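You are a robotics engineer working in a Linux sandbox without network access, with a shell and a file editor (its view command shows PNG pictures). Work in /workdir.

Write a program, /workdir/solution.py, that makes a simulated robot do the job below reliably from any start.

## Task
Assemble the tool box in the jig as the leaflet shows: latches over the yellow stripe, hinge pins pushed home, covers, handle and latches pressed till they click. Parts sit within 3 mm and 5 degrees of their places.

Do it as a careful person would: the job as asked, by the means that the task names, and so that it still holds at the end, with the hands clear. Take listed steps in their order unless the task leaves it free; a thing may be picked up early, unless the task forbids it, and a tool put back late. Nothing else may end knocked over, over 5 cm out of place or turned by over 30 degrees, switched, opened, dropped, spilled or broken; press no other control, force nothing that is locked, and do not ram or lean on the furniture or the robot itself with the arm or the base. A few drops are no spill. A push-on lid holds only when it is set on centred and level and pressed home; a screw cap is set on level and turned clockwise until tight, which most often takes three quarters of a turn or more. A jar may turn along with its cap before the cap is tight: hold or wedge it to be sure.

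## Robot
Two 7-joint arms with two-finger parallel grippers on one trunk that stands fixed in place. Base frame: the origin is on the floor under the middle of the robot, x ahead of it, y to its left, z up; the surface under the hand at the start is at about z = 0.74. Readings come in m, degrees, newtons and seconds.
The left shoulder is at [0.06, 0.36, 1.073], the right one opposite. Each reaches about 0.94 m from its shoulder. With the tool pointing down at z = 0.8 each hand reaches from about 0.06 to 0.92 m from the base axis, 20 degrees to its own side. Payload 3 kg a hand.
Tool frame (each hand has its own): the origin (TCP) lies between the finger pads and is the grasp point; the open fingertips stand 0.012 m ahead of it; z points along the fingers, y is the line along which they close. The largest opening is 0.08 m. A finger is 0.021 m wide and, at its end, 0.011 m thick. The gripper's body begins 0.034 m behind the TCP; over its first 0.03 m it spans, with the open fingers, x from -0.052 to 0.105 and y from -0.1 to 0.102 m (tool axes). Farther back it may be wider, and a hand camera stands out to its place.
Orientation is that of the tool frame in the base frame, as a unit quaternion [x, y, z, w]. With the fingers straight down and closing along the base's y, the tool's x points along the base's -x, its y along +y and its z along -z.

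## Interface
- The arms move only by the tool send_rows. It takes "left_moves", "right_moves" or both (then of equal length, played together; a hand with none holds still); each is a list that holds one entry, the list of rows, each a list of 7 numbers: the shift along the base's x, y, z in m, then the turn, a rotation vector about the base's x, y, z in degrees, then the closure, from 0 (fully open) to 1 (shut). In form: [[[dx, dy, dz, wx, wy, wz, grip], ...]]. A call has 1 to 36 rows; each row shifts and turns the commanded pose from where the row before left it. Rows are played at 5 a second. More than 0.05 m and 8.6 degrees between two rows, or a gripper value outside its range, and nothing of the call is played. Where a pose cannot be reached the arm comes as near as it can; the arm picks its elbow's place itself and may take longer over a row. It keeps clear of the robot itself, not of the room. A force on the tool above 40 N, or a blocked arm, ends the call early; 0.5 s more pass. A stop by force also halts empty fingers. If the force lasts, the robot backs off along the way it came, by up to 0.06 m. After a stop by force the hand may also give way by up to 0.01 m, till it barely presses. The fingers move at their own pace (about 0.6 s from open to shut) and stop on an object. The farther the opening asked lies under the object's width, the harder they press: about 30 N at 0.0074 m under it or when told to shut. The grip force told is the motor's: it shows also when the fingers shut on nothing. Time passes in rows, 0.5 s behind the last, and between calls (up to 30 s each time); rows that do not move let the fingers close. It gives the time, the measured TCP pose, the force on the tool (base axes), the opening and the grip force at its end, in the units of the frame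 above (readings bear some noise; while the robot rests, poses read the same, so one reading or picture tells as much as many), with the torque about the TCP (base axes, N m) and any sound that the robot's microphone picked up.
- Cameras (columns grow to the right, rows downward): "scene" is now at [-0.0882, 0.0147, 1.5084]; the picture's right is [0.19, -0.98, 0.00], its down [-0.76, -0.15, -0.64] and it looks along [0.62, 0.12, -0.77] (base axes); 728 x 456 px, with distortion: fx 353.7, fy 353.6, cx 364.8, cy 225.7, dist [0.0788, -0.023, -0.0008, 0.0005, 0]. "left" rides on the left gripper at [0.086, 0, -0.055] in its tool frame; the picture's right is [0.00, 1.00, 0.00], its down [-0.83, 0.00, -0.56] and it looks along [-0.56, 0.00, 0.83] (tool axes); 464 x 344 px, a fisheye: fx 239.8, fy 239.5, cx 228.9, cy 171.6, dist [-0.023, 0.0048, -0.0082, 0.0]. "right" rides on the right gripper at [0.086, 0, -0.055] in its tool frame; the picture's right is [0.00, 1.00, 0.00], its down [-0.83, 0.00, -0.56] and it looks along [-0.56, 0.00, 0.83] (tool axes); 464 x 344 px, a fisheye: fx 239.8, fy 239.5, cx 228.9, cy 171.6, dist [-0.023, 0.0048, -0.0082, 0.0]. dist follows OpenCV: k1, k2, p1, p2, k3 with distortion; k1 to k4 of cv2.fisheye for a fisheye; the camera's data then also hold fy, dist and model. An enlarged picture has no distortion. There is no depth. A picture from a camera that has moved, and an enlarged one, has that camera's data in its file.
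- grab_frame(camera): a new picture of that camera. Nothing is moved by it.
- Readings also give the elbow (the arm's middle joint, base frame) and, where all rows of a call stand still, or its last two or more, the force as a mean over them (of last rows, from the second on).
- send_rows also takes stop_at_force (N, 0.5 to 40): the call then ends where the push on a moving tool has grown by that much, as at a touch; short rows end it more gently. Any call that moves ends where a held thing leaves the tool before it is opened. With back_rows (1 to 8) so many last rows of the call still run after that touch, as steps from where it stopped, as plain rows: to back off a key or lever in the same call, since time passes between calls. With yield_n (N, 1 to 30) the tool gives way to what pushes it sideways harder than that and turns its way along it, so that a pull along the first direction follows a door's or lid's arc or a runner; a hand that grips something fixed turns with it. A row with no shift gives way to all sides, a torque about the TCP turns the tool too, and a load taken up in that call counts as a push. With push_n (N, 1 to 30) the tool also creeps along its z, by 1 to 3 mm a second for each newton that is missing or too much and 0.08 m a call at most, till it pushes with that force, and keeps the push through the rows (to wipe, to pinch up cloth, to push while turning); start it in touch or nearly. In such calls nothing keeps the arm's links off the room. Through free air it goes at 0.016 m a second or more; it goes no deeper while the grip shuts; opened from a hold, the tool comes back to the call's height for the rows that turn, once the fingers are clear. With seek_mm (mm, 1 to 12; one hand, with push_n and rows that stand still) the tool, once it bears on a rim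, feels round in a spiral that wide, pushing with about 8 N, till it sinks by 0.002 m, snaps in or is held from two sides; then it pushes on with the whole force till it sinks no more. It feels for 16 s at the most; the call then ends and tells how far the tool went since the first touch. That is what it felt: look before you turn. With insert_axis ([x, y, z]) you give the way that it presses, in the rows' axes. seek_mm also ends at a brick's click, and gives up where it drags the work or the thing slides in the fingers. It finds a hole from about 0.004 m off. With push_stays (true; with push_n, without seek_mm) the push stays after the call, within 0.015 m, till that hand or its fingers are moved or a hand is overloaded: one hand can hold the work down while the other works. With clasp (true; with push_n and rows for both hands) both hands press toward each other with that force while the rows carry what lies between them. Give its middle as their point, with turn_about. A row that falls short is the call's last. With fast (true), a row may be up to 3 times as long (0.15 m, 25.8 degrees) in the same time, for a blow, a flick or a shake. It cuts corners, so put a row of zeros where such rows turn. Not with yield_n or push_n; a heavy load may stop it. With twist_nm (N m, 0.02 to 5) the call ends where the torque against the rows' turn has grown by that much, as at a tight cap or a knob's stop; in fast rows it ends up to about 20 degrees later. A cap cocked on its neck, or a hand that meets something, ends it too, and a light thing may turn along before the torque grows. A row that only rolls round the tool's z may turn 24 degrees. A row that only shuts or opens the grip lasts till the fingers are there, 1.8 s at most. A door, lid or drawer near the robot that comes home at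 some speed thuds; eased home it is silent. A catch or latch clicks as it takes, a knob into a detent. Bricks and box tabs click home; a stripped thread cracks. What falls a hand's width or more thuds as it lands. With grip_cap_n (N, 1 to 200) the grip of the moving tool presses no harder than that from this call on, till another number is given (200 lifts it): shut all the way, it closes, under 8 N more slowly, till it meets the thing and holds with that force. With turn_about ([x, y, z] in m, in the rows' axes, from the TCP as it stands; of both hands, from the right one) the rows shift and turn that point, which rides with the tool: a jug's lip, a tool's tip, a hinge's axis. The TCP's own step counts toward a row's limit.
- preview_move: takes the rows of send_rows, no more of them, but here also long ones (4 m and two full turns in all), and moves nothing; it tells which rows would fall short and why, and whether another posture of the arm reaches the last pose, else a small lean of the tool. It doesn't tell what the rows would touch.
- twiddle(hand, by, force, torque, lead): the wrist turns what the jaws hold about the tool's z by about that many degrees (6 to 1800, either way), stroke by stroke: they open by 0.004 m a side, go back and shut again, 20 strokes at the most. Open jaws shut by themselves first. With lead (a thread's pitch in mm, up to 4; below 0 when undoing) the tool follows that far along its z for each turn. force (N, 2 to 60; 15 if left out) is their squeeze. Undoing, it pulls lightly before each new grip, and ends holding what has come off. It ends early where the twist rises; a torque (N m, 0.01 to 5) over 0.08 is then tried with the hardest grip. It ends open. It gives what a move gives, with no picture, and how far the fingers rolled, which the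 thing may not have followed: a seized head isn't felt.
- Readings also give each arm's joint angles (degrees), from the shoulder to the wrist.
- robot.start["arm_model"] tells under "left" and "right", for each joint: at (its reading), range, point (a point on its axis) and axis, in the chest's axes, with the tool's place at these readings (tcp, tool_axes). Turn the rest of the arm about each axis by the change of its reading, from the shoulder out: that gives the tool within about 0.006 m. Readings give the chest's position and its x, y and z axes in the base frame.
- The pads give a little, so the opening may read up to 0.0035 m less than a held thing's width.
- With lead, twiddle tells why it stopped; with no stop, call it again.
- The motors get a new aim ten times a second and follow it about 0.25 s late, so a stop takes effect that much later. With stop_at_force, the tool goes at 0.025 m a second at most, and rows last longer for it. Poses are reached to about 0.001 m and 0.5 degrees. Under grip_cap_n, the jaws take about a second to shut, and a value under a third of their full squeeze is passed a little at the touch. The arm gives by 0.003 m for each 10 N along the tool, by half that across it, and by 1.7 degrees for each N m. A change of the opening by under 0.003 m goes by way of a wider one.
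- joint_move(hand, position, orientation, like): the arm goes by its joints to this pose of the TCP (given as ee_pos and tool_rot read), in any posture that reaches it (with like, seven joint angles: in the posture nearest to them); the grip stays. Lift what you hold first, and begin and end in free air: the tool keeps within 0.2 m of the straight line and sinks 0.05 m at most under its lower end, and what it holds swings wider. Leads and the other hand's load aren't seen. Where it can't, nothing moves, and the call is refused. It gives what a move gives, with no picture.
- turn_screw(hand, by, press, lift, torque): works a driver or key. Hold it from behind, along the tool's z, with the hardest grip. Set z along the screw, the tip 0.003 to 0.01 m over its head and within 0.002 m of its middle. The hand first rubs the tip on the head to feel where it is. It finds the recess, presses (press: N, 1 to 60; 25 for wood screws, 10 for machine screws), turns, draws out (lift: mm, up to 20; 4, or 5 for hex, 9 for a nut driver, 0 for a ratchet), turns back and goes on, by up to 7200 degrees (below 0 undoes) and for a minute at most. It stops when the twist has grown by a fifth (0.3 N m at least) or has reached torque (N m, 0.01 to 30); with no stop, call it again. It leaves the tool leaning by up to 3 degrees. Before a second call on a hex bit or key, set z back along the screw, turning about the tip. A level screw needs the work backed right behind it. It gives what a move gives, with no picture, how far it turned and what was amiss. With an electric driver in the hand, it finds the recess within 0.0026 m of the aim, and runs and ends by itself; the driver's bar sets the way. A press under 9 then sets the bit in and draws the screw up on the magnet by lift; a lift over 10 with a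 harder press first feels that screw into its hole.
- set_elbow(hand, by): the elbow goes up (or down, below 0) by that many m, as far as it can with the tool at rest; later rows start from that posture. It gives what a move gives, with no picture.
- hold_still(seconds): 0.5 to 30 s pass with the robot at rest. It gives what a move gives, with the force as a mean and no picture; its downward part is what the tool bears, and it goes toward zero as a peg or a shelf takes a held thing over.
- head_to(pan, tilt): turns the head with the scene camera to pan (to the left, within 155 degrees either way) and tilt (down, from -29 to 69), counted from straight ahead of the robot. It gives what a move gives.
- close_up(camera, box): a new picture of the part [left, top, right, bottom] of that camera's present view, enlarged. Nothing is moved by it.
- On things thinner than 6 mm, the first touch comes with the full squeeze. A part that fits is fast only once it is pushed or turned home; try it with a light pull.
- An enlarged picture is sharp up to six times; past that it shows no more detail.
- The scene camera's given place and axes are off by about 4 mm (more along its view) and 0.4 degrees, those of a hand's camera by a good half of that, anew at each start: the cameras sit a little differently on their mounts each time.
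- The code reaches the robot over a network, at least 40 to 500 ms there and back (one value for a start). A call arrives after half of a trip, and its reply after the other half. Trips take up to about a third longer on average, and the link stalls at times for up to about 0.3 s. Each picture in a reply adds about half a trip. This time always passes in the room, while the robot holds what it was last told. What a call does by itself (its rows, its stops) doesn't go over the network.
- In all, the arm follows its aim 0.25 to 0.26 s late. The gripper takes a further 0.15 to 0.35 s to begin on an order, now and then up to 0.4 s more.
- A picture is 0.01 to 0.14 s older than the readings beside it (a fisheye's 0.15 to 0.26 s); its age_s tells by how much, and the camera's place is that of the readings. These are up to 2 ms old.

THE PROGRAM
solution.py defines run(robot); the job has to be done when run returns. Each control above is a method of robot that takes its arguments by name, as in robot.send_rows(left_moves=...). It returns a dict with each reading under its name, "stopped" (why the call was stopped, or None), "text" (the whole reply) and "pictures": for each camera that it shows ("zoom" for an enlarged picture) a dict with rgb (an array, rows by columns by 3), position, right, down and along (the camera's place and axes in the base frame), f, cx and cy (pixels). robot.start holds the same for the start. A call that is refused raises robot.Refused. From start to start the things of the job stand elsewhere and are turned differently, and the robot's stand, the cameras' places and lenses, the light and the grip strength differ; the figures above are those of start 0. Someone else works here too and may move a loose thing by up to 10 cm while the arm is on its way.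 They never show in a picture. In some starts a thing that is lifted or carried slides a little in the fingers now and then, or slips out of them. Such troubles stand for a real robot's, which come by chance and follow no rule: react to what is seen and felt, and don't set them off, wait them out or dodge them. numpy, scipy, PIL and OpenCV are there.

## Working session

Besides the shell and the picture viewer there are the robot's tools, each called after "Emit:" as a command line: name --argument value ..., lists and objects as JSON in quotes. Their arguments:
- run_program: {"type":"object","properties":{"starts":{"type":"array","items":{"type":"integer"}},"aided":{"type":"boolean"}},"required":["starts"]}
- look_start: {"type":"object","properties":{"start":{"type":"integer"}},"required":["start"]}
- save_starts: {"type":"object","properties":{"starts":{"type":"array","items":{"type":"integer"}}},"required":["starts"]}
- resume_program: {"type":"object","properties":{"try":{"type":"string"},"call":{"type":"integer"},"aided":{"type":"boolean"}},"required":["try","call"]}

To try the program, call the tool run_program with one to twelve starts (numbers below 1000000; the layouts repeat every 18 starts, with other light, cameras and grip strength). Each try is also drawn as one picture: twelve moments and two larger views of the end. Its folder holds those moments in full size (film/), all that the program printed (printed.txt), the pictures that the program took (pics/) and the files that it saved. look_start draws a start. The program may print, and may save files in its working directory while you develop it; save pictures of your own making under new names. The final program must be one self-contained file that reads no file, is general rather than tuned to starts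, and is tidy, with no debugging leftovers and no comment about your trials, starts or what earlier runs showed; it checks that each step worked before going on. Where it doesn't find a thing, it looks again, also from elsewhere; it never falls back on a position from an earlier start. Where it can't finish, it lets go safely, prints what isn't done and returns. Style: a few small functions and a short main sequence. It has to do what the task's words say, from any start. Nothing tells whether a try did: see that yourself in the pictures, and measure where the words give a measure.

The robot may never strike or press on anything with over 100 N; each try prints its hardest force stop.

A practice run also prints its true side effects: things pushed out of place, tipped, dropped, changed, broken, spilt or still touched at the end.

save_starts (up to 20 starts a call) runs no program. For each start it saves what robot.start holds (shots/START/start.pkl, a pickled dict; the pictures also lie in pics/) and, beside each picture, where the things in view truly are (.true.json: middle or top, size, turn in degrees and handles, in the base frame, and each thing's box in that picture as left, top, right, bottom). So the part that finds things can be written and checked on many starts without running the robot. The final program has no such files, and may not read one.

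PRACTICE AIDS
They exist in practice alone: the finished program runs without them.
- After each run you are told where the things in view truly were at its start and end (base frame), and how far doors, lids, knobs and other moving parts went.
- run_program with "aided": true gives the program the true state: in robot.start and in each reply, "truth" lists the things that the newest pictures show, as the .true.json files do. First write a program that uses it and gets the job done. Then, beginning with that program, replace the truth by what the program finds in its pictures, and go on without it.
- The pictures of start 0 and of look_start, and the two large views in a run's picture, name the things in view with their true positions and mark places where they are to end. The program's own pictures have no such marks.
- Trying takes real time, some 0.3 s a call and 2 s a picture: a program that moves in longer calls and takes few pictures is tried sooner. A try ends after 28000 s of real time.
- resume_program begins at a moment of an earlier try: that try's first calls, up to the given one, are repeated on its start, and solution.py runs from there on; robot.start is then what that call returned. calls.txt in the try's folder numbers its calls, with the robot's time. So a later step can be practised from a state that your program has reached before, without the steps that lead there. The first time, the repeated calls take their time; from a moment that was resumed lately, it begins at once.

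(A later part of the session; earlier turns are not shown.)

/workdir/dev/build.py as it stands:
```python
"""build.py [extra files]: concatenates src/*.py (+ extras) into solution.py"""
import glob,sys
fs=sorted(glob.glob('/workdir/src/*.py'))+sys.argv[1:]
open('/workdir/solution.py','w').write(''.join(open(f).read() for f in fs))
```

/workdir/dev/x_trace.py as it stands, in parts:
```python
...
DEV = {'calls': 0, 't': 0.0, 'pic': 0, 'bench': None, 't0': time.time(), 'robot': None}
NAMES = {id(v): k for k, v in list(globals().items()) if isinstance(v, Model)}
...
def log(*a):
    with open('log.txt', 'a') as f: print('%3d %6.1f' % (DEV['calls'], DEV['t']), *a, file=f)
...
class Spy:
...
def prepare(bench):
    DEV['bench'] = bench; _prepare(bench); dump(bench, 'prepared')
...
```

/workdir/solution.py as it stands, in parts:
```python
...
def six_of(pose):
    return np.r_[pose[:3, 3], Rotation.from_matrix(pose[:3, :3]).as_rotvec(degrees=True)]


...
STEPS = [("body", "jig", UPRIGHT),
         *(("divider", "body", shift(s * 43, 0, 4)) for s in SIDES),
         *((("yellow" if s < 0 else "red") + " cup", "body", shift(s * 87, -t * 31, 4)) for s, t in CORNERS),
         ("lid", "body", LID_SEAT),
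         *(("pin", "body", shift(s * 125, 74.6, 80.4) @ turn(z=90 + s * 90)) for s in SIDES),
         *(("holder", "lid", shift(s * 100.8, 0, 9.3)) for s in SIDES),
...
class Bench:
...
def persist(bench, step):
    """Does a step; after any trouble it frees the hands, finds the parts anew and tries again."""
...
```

View /workdir/pics/m73.png

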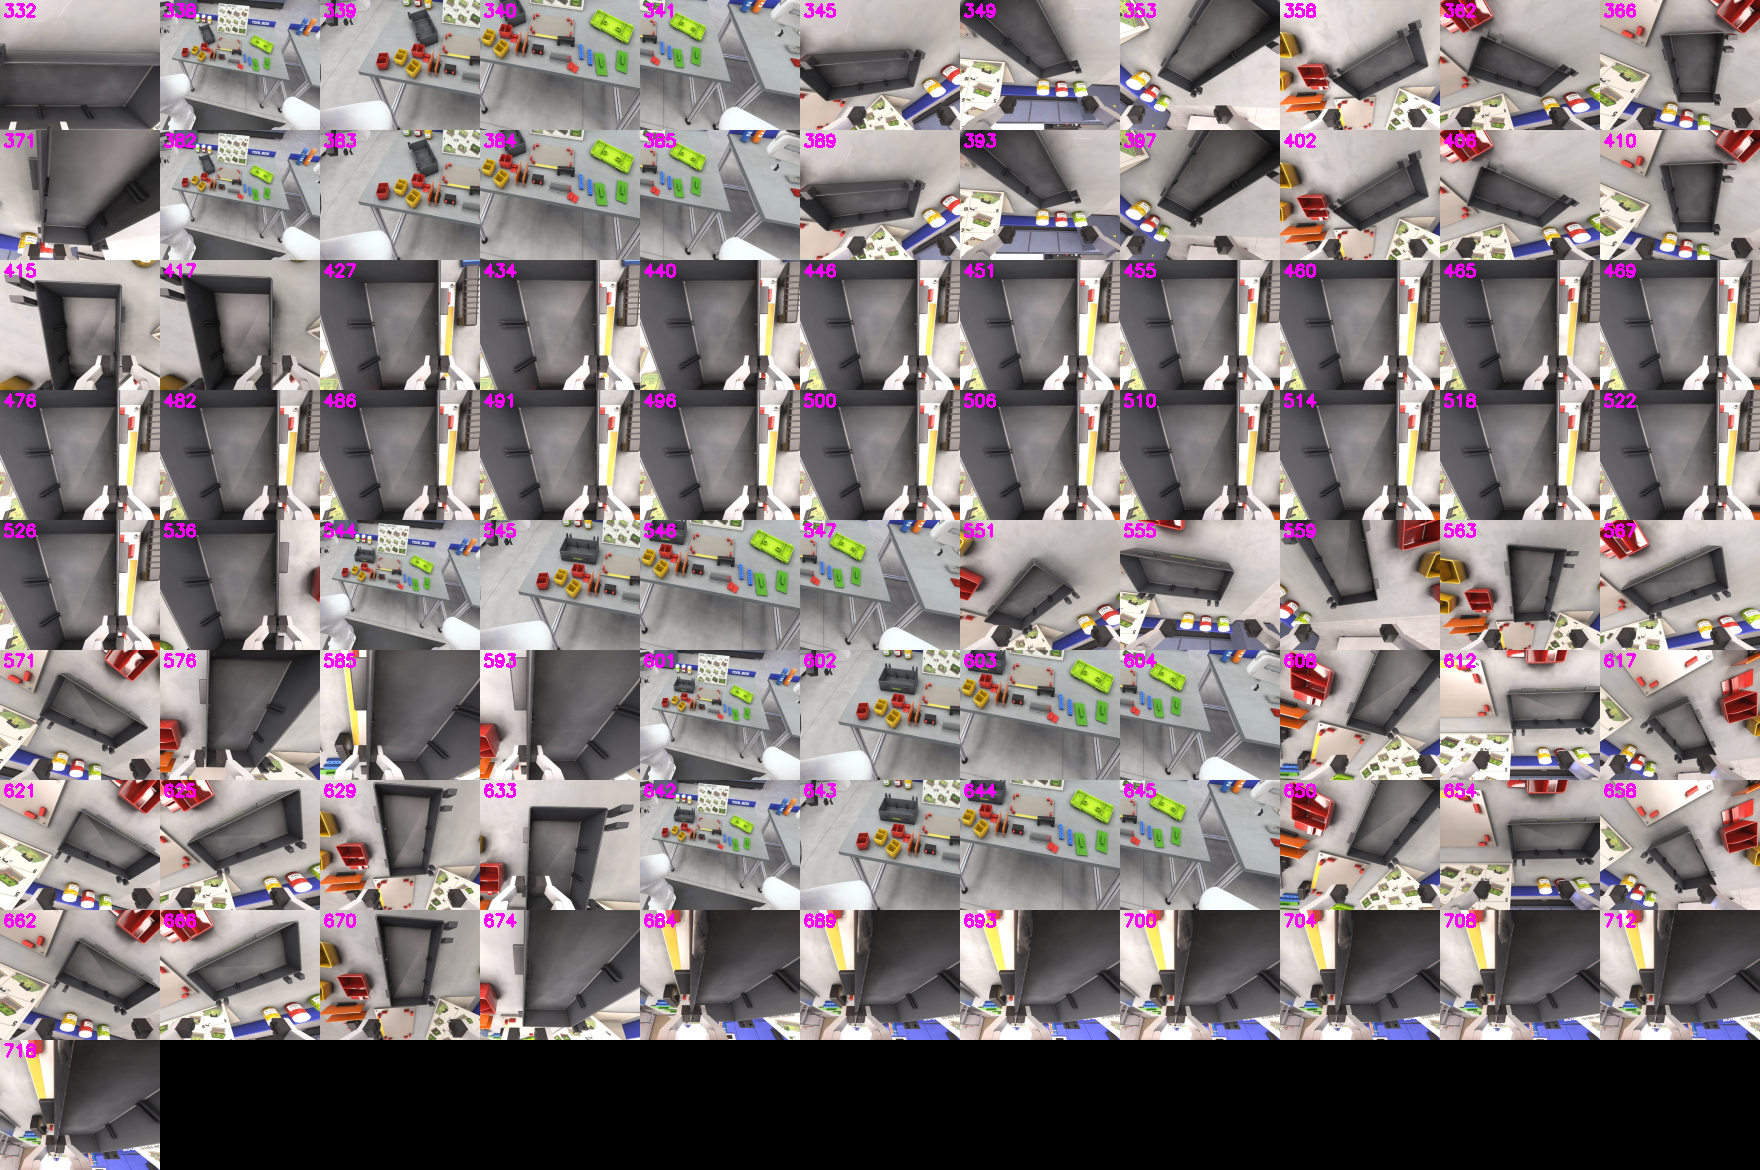

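```bash
cd /workdir; cat src/h_plan.py; cat src/f_kinds.py
```

```text
# ---------------------------------------------------------------- choosing arms, grips and ways

Hold = namedtuple("Hold", "cost arm grip pose")
Route = namedtuple("Route", "cost pick put meeting stopover", defaults=[None, False])
NO_ROUTE = Route(np.inf, None, None)
HAND_OVER_COST, DETOUR_COST, HOPELESS = 4.0, 9.0, 30.0


def upward(tool):
    """The steepest way up along which the fingers slide off what lies between them."""
    return unit(Z - tool[:3, 1] * tool[2, 1])


def crowding(grip, pose, others, sweep):
    """A cost for how near the open hand comes to the table and other things: on its way, there and along the sweep."""
    hand, tool = hand_model(round(grip.width + 6 * (grip.width > 0))), pose @ grip.tool
    if lowest([(hand, tool)]) < TABLE_Z + 0.6:
        return np.inf
    moves, gap = [0 * Z] + [sweep / 2, sweep] * bool(sweep.any()), 8
    for move in moves + [12 * upward(tool), 24 * upward(tool)] * bool(abs(tool[2, 1]) > 0.05):
        gap = clearance(hand, shift(*move) @ tool, others, gap)
        if gap < 0.4:
            return np.inf
    return (8 - gap) ** 2 / 12 + 4 * max(0, 1.5 - gap)


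def holds(bench, grips, poses, others=None, sweep=np.zeros(3)):
    """For each arm and grip, the cheapest hold on a part at one of these poses."""
    best, tools = {}, np.array(poses)[:, None] @ np.array([grip.tool for grip in grips])
    pairs = np.argwhere(tools[..., 2, 2] < -0.6)
    tools = tools[tuple(pairs.T)]
    costs = np.array([arm.strain(tools) for arm in bench.arms]) + (1 + tools[:, 2, 2]) * 4
    for (p, g), own in zip(pairs, costs.T):
        crowd = 0 if others is None or own.min() == np.inf else crowding(grips[g], poses[p], others, sweep)
        for arm, cost in zip(bench.arms, own + crowd + grips[g].cost / 2):
            if cost < best.get((arm, grips[g]), (HOPELESS,))[0]:
                best[arm, grips[g]] = Hold(cost, arm, grips[g], poses[p])
    return best


def way_out(bench, part):
    """The pull that frees a part before it can be lifted."""
    stands = [(model, pose) for model, pose in bench.around() if model in (PIN_BLOCK, BODY)]
    stuck = part.model is PIN and clearance(PIN, part.pose, stands) < -3
    return -43 * part.pose[:3, 0] * stuck


def picks(bench, part, others):
    return holds(bench, part.kind.grips, [part.pose @ twin for twin in part.kind.twins], others, way_out(bench, part))


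def puts(bench, part, place):
    """Holds with which the part can be let go at its place."""
    kind, back = part.kind, shift(*-part.kind.short * part.kind.way)
    return holds(bench, kind.grips, [place @ back @ twin for twin in kind.twins], bench.around(part))


@lru_cache(maxsize=None)
def go_together(given, taken):
    """Whether two hands can hold a part in these grips at once."""
    return given.tool[:3, 2] @ taken.tool[:3, 2] < 0.2 and clearance(
        hand_model(round(given.width + 10)), given.tool, [(hand_model(round(taken.width + 14)), taken.tool)]) > 7


@lru_cache(maxsize=None)
def meeting_place(bench, giver, given, taken):
    """The cost and the part's pose for passing it from hand to hand, over the table in front of the jig."""
    jig = bench.named["jig"].pose
    across = Rotation.align_vectors([-giver.side * Y], [given.tool[:3, 2] - taken.tool[:3, 2]])[0]
    level = turn(*across.as_rotvec(degrees=True)) @ shift(*-given.tool[:3, 3])
    rolled = [turn(x=tilt) @ turn(y=roll) @ level for tilt in (-15, 0, 15) for roll in range(0, 360, 15)]
    rolled = [pose for pose in rolled if max((pose @ grip.tool)[2, 2] for grip in (given, taken)) < 0.05]
    spots = np.array([shift(jig[0, 3] - 175, y, TABLE_Z + z) @ turn(z=yaw)
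                      for y, z, yaw in product((-60, 0, 60), (190, 250), range(-60, 61, 20))])
    poses = (spots[:, None] @ np.array(rolled)).reshape(-1, 4, 4)
    costs = giver.strain(poses @ given.tool) + bench.other(giver).strain(poses @ taken.tool)
    costs += (poses[:, 2, 3] - TABLE_Z - 190) / 50
    tall = [(FINISHED_BOX, jig)] + [(model, pose) for model, pose in bench.around() if model is LEAFLET]
    for k in np.argsort(costs)[:200]:
        hands = [(hand_model(80), poses[k] @ grip.tool @ shift(z=z)) for grip in (given, taken) for z in (0, -130)]
        if lowest(hands) > TABLE_Z + 80 and all(clearance(*hand, tall, 30) >= 30 for hand in hands):
            return costs[k], poses[k]
    return np.inf, None


def direct_route(starts, ends):
    routes = [Route(pick.cost + ends[key].cost, pick, ends[key]) for key, pick in starts.items() if key in ends]
    return cheapest(routes, NO_ROUTE)


def best_route(bench, starts, ends):
    """The cheapest way from one of these starts to one of these ends: straight, or through the other hand."""
    best = direct_route(starts, ends)
    passes = [(pick.cost + put.cost + HAND_OVER_COST, pick, put)
              for pick, put in product(starts.values(), ends.values()) if pick.arm is not put.arm]
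    for cost, pick, put in sorted(passes, key=lambda option: option[0]):
        if cost < best.cost - 1 and go_together(pick.grip, put.grip):
            strain, meeting = meeting_place(bench, pick.arm, pick.grip, put.grip)
            best = cheapest([best, Route(cost + strain, pick, put, meeting)])
    return best


def footprint(model, pose, corner, cell):
    return cv2.convexHull(np.int32(np.rint((place_of(pose, model.corners)[:, :2] - corner) / cell)))


def free_spots(bench, part, rest, cell=5):
    """Costs and poses for laying the part down within the spread of the other things, away from the box."""
    jig, (low, high) = bench.named["jig"].pose, bench.extent + [[-15], [15]]
    free = np.zeros(np.int32((high - low) / cell)[::-1], np.uint8)
    free[1:-1, 1:-1] = 1
    for model, pose in bench.around(part) + [(FINISHED_BOX, jig @ shift(30 * s, 30 * t)) for s, t in CORNERS]:
        cv2.fillConvexPoly(free, footprint(model, inv(jig) @ pose, low, cell), 0)
    room = cell * cv2.distanceTransform(free, cv2.DIST_L2, 5)
    spots, reach = [], int(part.model.radius / cell) + 1
    for pose in resting(part.model, [rest], height=TABLE_Z - jig[2, 3])[::3]:
        pose = shift(*-place_of(pose, part.model.middle)[:2]) @ pose
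        outline = footprint(part.model, pose, -reach * cell, cell)
        spare = cv2.erode(room, cv2.fillConvexPoly(np.zeros((2 * reach + 1,) * 2, np.uint8), outline, 1))
        sideways = np.abs(low[0] + cell * np.arange(spare.shape[1]))
        costs = np.where(spare > 14, (45 - spare).clip(0) / 8, np.inf) + sideways / 400
        for _ in range(10):
            cost, _, at, _ = cv2.minMaxLoc(costs)
            if cost < 99:
                spots.append((cost, jig @ shift(*low + cell * np.array(at)) @ pose))
                cv2.circle(costs, at, 70 // cell, 99, -1)
    return spots


def stopover(bench, part, starts, ends, rests, most=np.inf):
    """The cheapest route that lays the part down on a free spot, from where it can go on to one of the ends."""
    def by(cost, pose, others):
        there = holds(bench, part.kind.grips, [pose @ twin for twin in part.kind.twins], others)
        first = direct_route(starts, there)
        onward = min(most, best_route(bench, there, ends).cost) if first.cost < np.inf else 0
        return first._replace(cost=DETOUR_COST + cost + first.cost + onward, stopover=True)
    rough = [(by(*spot, None).cost, spot) for rest in rests if starts for spot in free_spots(bench, part, rest)]
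    others, best = bench.around(part) + [(FINISHED_BOX, bench.named["jig"].pose)], NO_ROUTE
    for cost, spot in sorted(rough, key=lambda pair: pair[0])[:30]:
        if cost + 1 < best.cost:
            best = cheapest([best, by(*spot, others)])
    return best


def plan(bench, parts, place):
    """The part that is best brought to the place, and its route."""
    ends = puts(bench, parts[0], place)
    starts = {part: picks(bench, part, bench.around(part)) for part in parts}
    routes = [(best_route(bench, starts[part], ends), part) for part in parts]
    if min(route.cost for route, _ in routes) > DETOUR_COST + 6:
        routes += [(stopover(bench, part, starts[part], ends, part.kind.rests), part) for part in parts]
    return min(routes, key=lambda pair: pair[0].cost + np.linalg.norm(pair[1].middle - place[:3, 3]) / 300)


def plan_aside(bench, part):
    """A route that takes the part out of the way, if it may be to where it is handy later."""
    kind, starts = part.kind, picks(bench, part, bench.around(part))
    _, parent, slot = [step for step in STEPS if step[0] == kind.name][bench.of_kind(kind).index(part)]
    place = bench.named["jig"].pose @ (LID_SEAT if parent == "lid" else UPRIGHT) @ slot
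    ends = holds(bench, kind.grips, [place @ twin for twin in kind.twins])
    route = stopover(bench, part, starts, ends, kind.rests, DETOUR_COST)
    return route if route.pick else stopover(bench, part, starts, ends, [part.pose], DETOUR_COST), part


def plan_release(bench, arm):
    """A hold with which the arm can lay its load on a free spot, if need be on whatever side is lowest."""
    part = arm.load
    starts = {(arm, arm.gripped): Hold(0, arm, arm.gripped, None)}
    route = stopover(bench, part, starts, {}, part.kind.rests, 0)
    return (route if route.pick else stopover(bench, part, starts, {}, [DOWN @ arm.hold], 0)).put


def in_the_way(bench, parts):
    """A loose part that keeps the hands from one of these parts."""
    def ways(part, *left_out):
        return len(picks(bench, part, bench.around(part, *left_out)))

    for part, other in product(parts, bench.loose()):
        near = other is not part and np.linalg.norm(other.middle - part.middle) < 150 + other.model.radius
        if near and other.times_moved < 3 and ways(part, other) > ways(part) and ways(other):
            return other
    return None


def crown(part):
    """The middle of the part's highest face near its centre, where a finger can bear on it without tipping it."""
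    reach = part.model.radius
    grid = part.middle + np.array(list(product(range(-12, 13, 3), range(-12, 13, 3), np.arange(-reach, reach))))
    inside = grid[part.model.gaps(place_of(inv(part.pose), grid)).min(1) < 0.5]
    return inside[inside[:, 2] > inside[:, 2].max() - 1.5].mean(0)


def plan_drag(bench, part):
    """A hold with which shut fingers bear on the part, and a move that draws it into the open without tipping it."""
    others, top, model = bench.around(part), crown(part), part.model
    longest, tight, options = part.pose[:3, np.argmax(model.half)], clearance(model, part.pose, others, 1) - 0.5, []
    for yaw, far in product(range(0, 360, 30), (35, 70)) if tight > -6 else ():
        way = turn(z=yaw)[:3, :3] @ unit(longest * (1, 1, 0))
        steady = (np.abs(way @ part.pose[:3, :3]) / model.half).max() * (top[2] - TABLE_Z) < 1.4
        poses = [shift(*k * far * way) @ part.pose for k in np.linspace(0.2, 1, 5)]
        free = all(clearance(model, pose, others, 1) > tight for pose in poses)
        if steady and free and bench.within_spread(top + far * way):
            options.append((-len(picks(bench, Thing(model, poses[-1], part.kind), others)), far * way))
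    all_round = [shift(*top) @ turn(z=yaw) for yaw in range(0, 360, 30)]
    for _, move in sorted(options, key=lambda option: option[0]):
        hold = cheapest(holds(bench, DRAGS, all_round, others, move).values())
        if hold:
            return hold, move
    return None


def shut_in(bench, model):
    """The loose parts that this model, standing in the jig, would cover or put out of reach."""
    def cost(part, others):
        return cheapest(picks(bench, part, others).values(), NO_ROUTE).cost
    box = [(model, bench.named["jig"].pose)]
    stands = [(thing.model, thing.pose) for thing in bench.things if thing.kind is None]
    gaps = {part: clearance(part.model, part.pose, box, 130)
            for part in bench.loose() if part.model not in (BODY, LID, DIVIDER, PIN)}
    return [part for part, gap in gaps.items()
            if gap < 6 or (gap < 130 and part.times_moved < 3 and cost(part, stands + box) > cost(part, stands) + 9)]


# ---------------------------------------------------------------- the parts, their grips and their places

UPRIGHT = np.eye(4)
ONE_WAY, TWO_WAYS = (UPRIGHT,), (UPRIGHT, turn(z=180))
TILTS, STEEP_TILTS = (0, -12, 12, -24, 24, -36, 36), (0, -16, 16, -32, 32, -46, 46)


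class Grip:
    """The tool's pose in the part's frame, the part's width there, and a cost for how unsure the grip is."""

    def __init__(self, tool, width, cost):
        self.tool, self.width, self.cost = tool, width, cost


def pinches(tips, across, way, width, cost=0.0, tilts=TILTS):
    """Grips that close across one axis and reach along the way as far as one of these tips."""
    found = []
    for tip, side, tilt in product(tips, SIDES, tilts):
        tool = shift(*(np.array(tip) - way * 10.5 * np.sin(np.radians(abs(tilt)))))
        tool[:3, :3] = np.c_[np.cross(side * across, way), side * across, way]
        found.append(Grip(tool @ turn(y=tilt) @ shift(z=-12), width, cost + (tilt / 25) ** 2))
    return found


def spare_grips(*faces):
    """Grips for a part that has fallen over or lies in a corner."""
    return [grip for face in faces for grip in pinches(*face, 8, STEEP_TILTS)]


def wall_grips(z):
    """Grips on the walls of the body or the lid; those near the middle keep it level best."""
    return [grip for s in SIDES for grip in (
        pinches([(0, s * 63.5, z)], Y, -Z, 2.5) + pinches([(x, s * 63.5, z) for x in both(25)], Y, -Z, 2.5, 2)
        + pinches([(s * 128.5, y, z) for y in (-30, 0, 30)], X, -Z, 2.5, 12))]


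def edge_grips(corner, width, cost, tilts):
    """Grips from above or aslant from behind, with the fingers' foremost edge at this point."""
    return [Grip(shift(*corner) @ turn(y=-tilt) @ shift(-10.5, 0, 12) @ turn(z=spin) @ DOWN, width,
                 cost + (tilt / 25) ** 2 + spin / 180) for tilt in tilts for spin in (0, 180)]


def four_ways(model):
    """The model as it is, and turned over about each of its axes."""
    return [shift(*model.middle) @ flip @ shift(*-model.middle) for flip in (*TWO_WAYS, turn(x=180), turn(y=180))]


def presses(point):
    """Ways for the shut fingers to bear down on this point."""
    return [grip for across in (X, Y) for grip in pinches([point], across, -Z, 0, tilts=TILTS[:5])]


class Kind:
    """What is known of a kind of part.

    twins: the turns that leave it as it was; rests: the ways it may be laid on the table; way: the direction in which
    it goes in; lead: how far before its place it begins to enter; short: how far before its place the fingers let go;
    shy: how far in front of its place it comes down, to pass the hinge or the bar behind it; pushes: the ways in which
    the shut fingers push it home; paint: the piece of it that has its colour."""

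    def __init__(self, name, model, grips, twins, lead, rests=ONE_WAY, way=-Z, short=0, shy=0, pushes=(), paint=None):
        self.name, self.model, self.all_grips, self.twins, self.rests = name, model, grips, twins, rests
        self.lead, self.way, self.short, self.shy, self.pushes = lead, way, short, shy, pushes
        self.paint, self.clicks = paint or model, bool(pushes) and not short

    @cached_property
    def grips(self):
        """The grips in which nothing but the finger pads comes near the part."""
        return [grip for grip in self.all_grips
                if clearance(hand_model(round(grip.width + 6)), grip.tool, [(self.model, UPRIGHT)], 2) > 0.4]


LID_GRIPS = wall_grips(13) + pinches([(s * 72.3, t * 30, 13) for s, t in CORNERS], X, -Z, 2.6, 5)
CUP_GRIPS = pinches([(0, 0, 41)], X, -Z, 2.5, tilts=TILTS + (-46, 46)) + spare_grips(
    ([(18, 0, 22)], Y, -X, 57), ([(0, 0, 20)], Y, Z, 57), ([(0, 10, 20)], X, -Y, 72.5))
COVER_GRIPS = pinches([(0, 0, 9.5)], X, -Z, 11.6) + spare_grips(
    ([(0, 0, 9), (0, 40, 9)], X, Z, 59), ([(0, 45, 1.5)], X, -Z, 59),
    ([(0, 50, 3.9)], Z, -Y, 7.8), ([(17, 42, 3.9)], Z, -X, 7.8))
HOLDER_GRIPS = pinches([(0, 0, 5)], X, -Z, 22) + spare_grips(
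    ([(0, 34, 3)], X, -Z, 22), ([(0, 0, 7), (0, 34, 7), (0, -34, 7)], Z, -X, 14), ([(0, 30, 7)], X, -Y, 22))
DIVIDER_GRIPS = pinches([(0, 0, 39)], X, -Z, 3) + spare_grips(
    ([(0, y, 41) for y in both(25)], X, -Z, 3), ([(0, 45, 28)], X, -Y, 3),
    ([(x, y, 28) for x in (-0.7, -7) for y in (0, 38)], Z, -X, 56))
PIN_GRIPS = (edge_grips((-1.5, 0, -6), 11, 0, (12, 24, 36)) + edge_grips((-2.5, 0, -4), 11, 6, (0,))
             + edge_grips((0, 0, -4), 11, 8, (-15, -30)))
HANDLE_GRIPS = pinches([(0, 0, 32)], Y, -Z, 21.2) + pinches([(0, 0, 38)], Y, -Z, 21.2, 2) + spare_grips(
    ([(44, 0, 33)], Y, -Z, 22), ([(45, -6, 15), (-45, -6, 15)], X, -Y, 20),
    ([(45, 0, 18)], Y, Z, 22), ([(36, 0, 20)], Y, -X, 22))
LATCH_GRIPS = pinches([(0, 1.85, -11)], Y, -Z, 3.7) + pinches([(0, 1.2, -29)], X, -Y, 40) + spare_grips(
    ([(0, 1.2, -46)], X, -Y, 40), ([(0, 9, -35)], X, Y, 40), ([(0, 1.85, -47)], Y, Z, 3.7),
    ([(0, 5, -23.3)], Z, -Y, 12.7), *(([(s * 5, 1.85, -47)], Y, -s * X, 3.7) for s in SIDES))
DRAGS = edge_grips((0, 0, 0), 0, 0, (10, 27, 44))

KINDS = {kind.name: kind for kind in (
    Kind("body", BODY, wall_grips(48), ONE_WAY, 22),
    Kind("lid", LID, LID_GRIPS, ONE_WAY, 24, shy=2),
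    *(Kind(colour + " cup", CUPS[colour], CUP_GRIPS, TWO_WAYS, 68) for colour in CUPS),
    Kind("cover", COVER, COVER_GRIPS, TWO_WAYS, 10, pushes=presses((0, 0, 21))),
    Kind("holder", HOLDER, HOLDER_GRIPS, four_ways(HOLDER), 28, short=7, pushes=presses((0, 0, 14))),
    Kind("divider", DIVIDER, DIVIDER_GRIPS, four_ways(DIVIDER), 68, rests=()),
    Kind("pin", PIN, PIN_GRIPS, [turn(x=roll) for roll in range(0, 360, 10)], 43, rests=(turn(y=4.8),), way=X, short=6,
         pushes=edge_grips((-12, 0, -1), 0, 0, (0, 12, 24, 36)), paint=PIN_HEAD),
    Kind("handle", HANDLE, HANDLE_GRIPS, TWO_WAYS, 16, pushes=presses((0, 0, 50))),
    Kind("latch", LATCH, LATCH_GRIPS, ONE_WAY, 45, rests=(turn(x=90),), shy=1.5, pushes=presses((0, 1.85, 0))))}

LID_SEAT = shift(z=64.3)
# The leaflet's steps: the kind of part, what it goes into, and its pose there.
STEPS = [("body", "jig", UPRIGHT),
         *(("divider", "body", shift(s * 43, 0, 4)) for s in SIDES),
         *((("yellow" if s < 0 else "red") + " cup", "body", shift(s * 87, -t * 31, 4)) for s, t in CORNERS),
         ("lid", "body", LID_SEAT),
         *(("pin", "body", shift(s * 125, 74.6, 80.4) @ turn(z=90 + s * 90)) for s in SIDES),
         *(("holder", "lid", shift(s * 100.8, 0, 9.3)) for s in SIDES),
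         *(("cover", "lid", shift(s * 100.6, 0, 27)) for s in SIDES),
         ("handle", "lid", shift(z=10.3)),
         *(("latch", "lid", shift(s * 75.25, -79.7, 46.7)) for s in SIDES)]
```

```bash
cd /workdir; cat > dev/x_73.py <<'E'
TRIES = 3
STEPS_ALL = list(STEPS)
def run(robot):
    robot = Spy(robot)
    try:
        bench = Bench(robot)
        log('TRUTH', robot.start.get('truth'))
        prepare(bench)
        for t in bench.things: log('EST', NAMES[id(t.model)], t.middle, six_of(t.pose))
        persist(bench, STEPS[0])
    except Exception as e:
        log(traceback.format_exc()[-900:]); print('EXC', DEV['calls'], repr(e))
    log('END real %d' % (time.time() - DEV['t0']))
E
python dev/build.py dev/x_trace.py dev/x_73.py; tail -5 solution.py
```

```text
        for t in bench.things: log('EST', NAMES[id(t.model)], t.middle, six_of(t.pose))
        persist(bench, STEPS[0])
    except Exception as e:
        log(traceback.format_exc()[-900:]); print('EXC', DEV['calls'], repr(e))
    log('END real %d' % (time.time() - DEV['t0']))
```

Emit:
run_program --starts '[73]' --aided true

```text
start 73: the program ran to its end; ended at 2563 s after 1013 calls; force stops 0; side effects: tb body is still touched; picture: runs/041_start73/film.png
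truly, at the start (base frame, m): tool box body middle [0.891, 0.481, 0.784], turned 36.0 degrees; small box lid middle [0.841, -0.314, 0.756], turned -116.0 degrees; divider middle [0.588, 0.287, 0.772], turned -90.0 degrees; divider middle [0.588, 0.243, 0.772], turned -90.0 degrees; parts cup middle [0.594, 0.492, 0.769], turned -5.0 degrees; parts cup middle [0.536, 0.384, 0.769], turned 159.0 degrees; parts cup middle [0.549, 0.597, 0.769], turned 14.0 degrees; parts cup middle [0.658, 0.396, 0.769], turned -90.0 degrees; hinge pin middle [0.575, 0.182, 0.765], turned -90.0 degrees; bit holder middle [0.623, -0.108, 0.747], turned -86.0 degrees; hinge pin middle [0.575, 0.138, 0.765], turned -90.0 degrees; bit holder middle [0.597, -0.162, 0.747], turned -88.0 degrees; compartment cover middle [0.571, -0.224, 0.75], turned -86.0 degrees; clip latch middle [0.642, 0.336, 0.747], turned 88.0 degrees; compartment cover middle [0.608, -0.352, 0.75], turned -102.0 degrees; clip latch middle [0.519, -0.061, 0.75], turned 160.0 degrees
truly, at the end (base frame, m): tool box body middle [0.776, 0.097, 0.817], turned -89.0 degrees; small box lid middle [0.841, -0.314, 0.756], turned -116.0 degrees; divider middle [0.588, 0.287, 0.772], turned -90.0 degrees; divider middle [0.588, 0.243, 0.772], turned -90.0 degrees; parts cup middle [0.594, 0.492, 0.769], turned -5.0 degrees; parts cup middle [0.536, 0.384, 0.769], turned 159.0 degrees; parts cup middle [0.549, 0.597, 0.769], turned 14.0 degrees; parts cup middle [0.658, 0.396, 0.769], turned -90.0 degrees; hinge pin middle [0.575, 0.182, 0.765], turned -90.0 degrees; bit holder middle [0.623, -0.108, 0.747], turned -86.0 degrees; hinge pin middle [0.575, 0.138, 0.765], turned -90.0 degrees; bit holder middle [0.597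, -0.162, 0.747], turned -88.0 degrees; compartment cover middle [0.571, -0.224, 0.75], turned -86.0 degrees; clip latch middle [0.642, 0.336, 0.747], turned 88.0 degrees; compartment cover middle [0.608, -0.352, 0.75], turned -102.0 degrees; clip latch middle [0.519, -0.061, 0.75], turned 160.0 degrees
818 the fingers met something beside the body
893 the fingers met something beside the body
1013 the body is not between the fingers as it was
EXC 1013 Trouble('the body is not between the fingers as it was')
```

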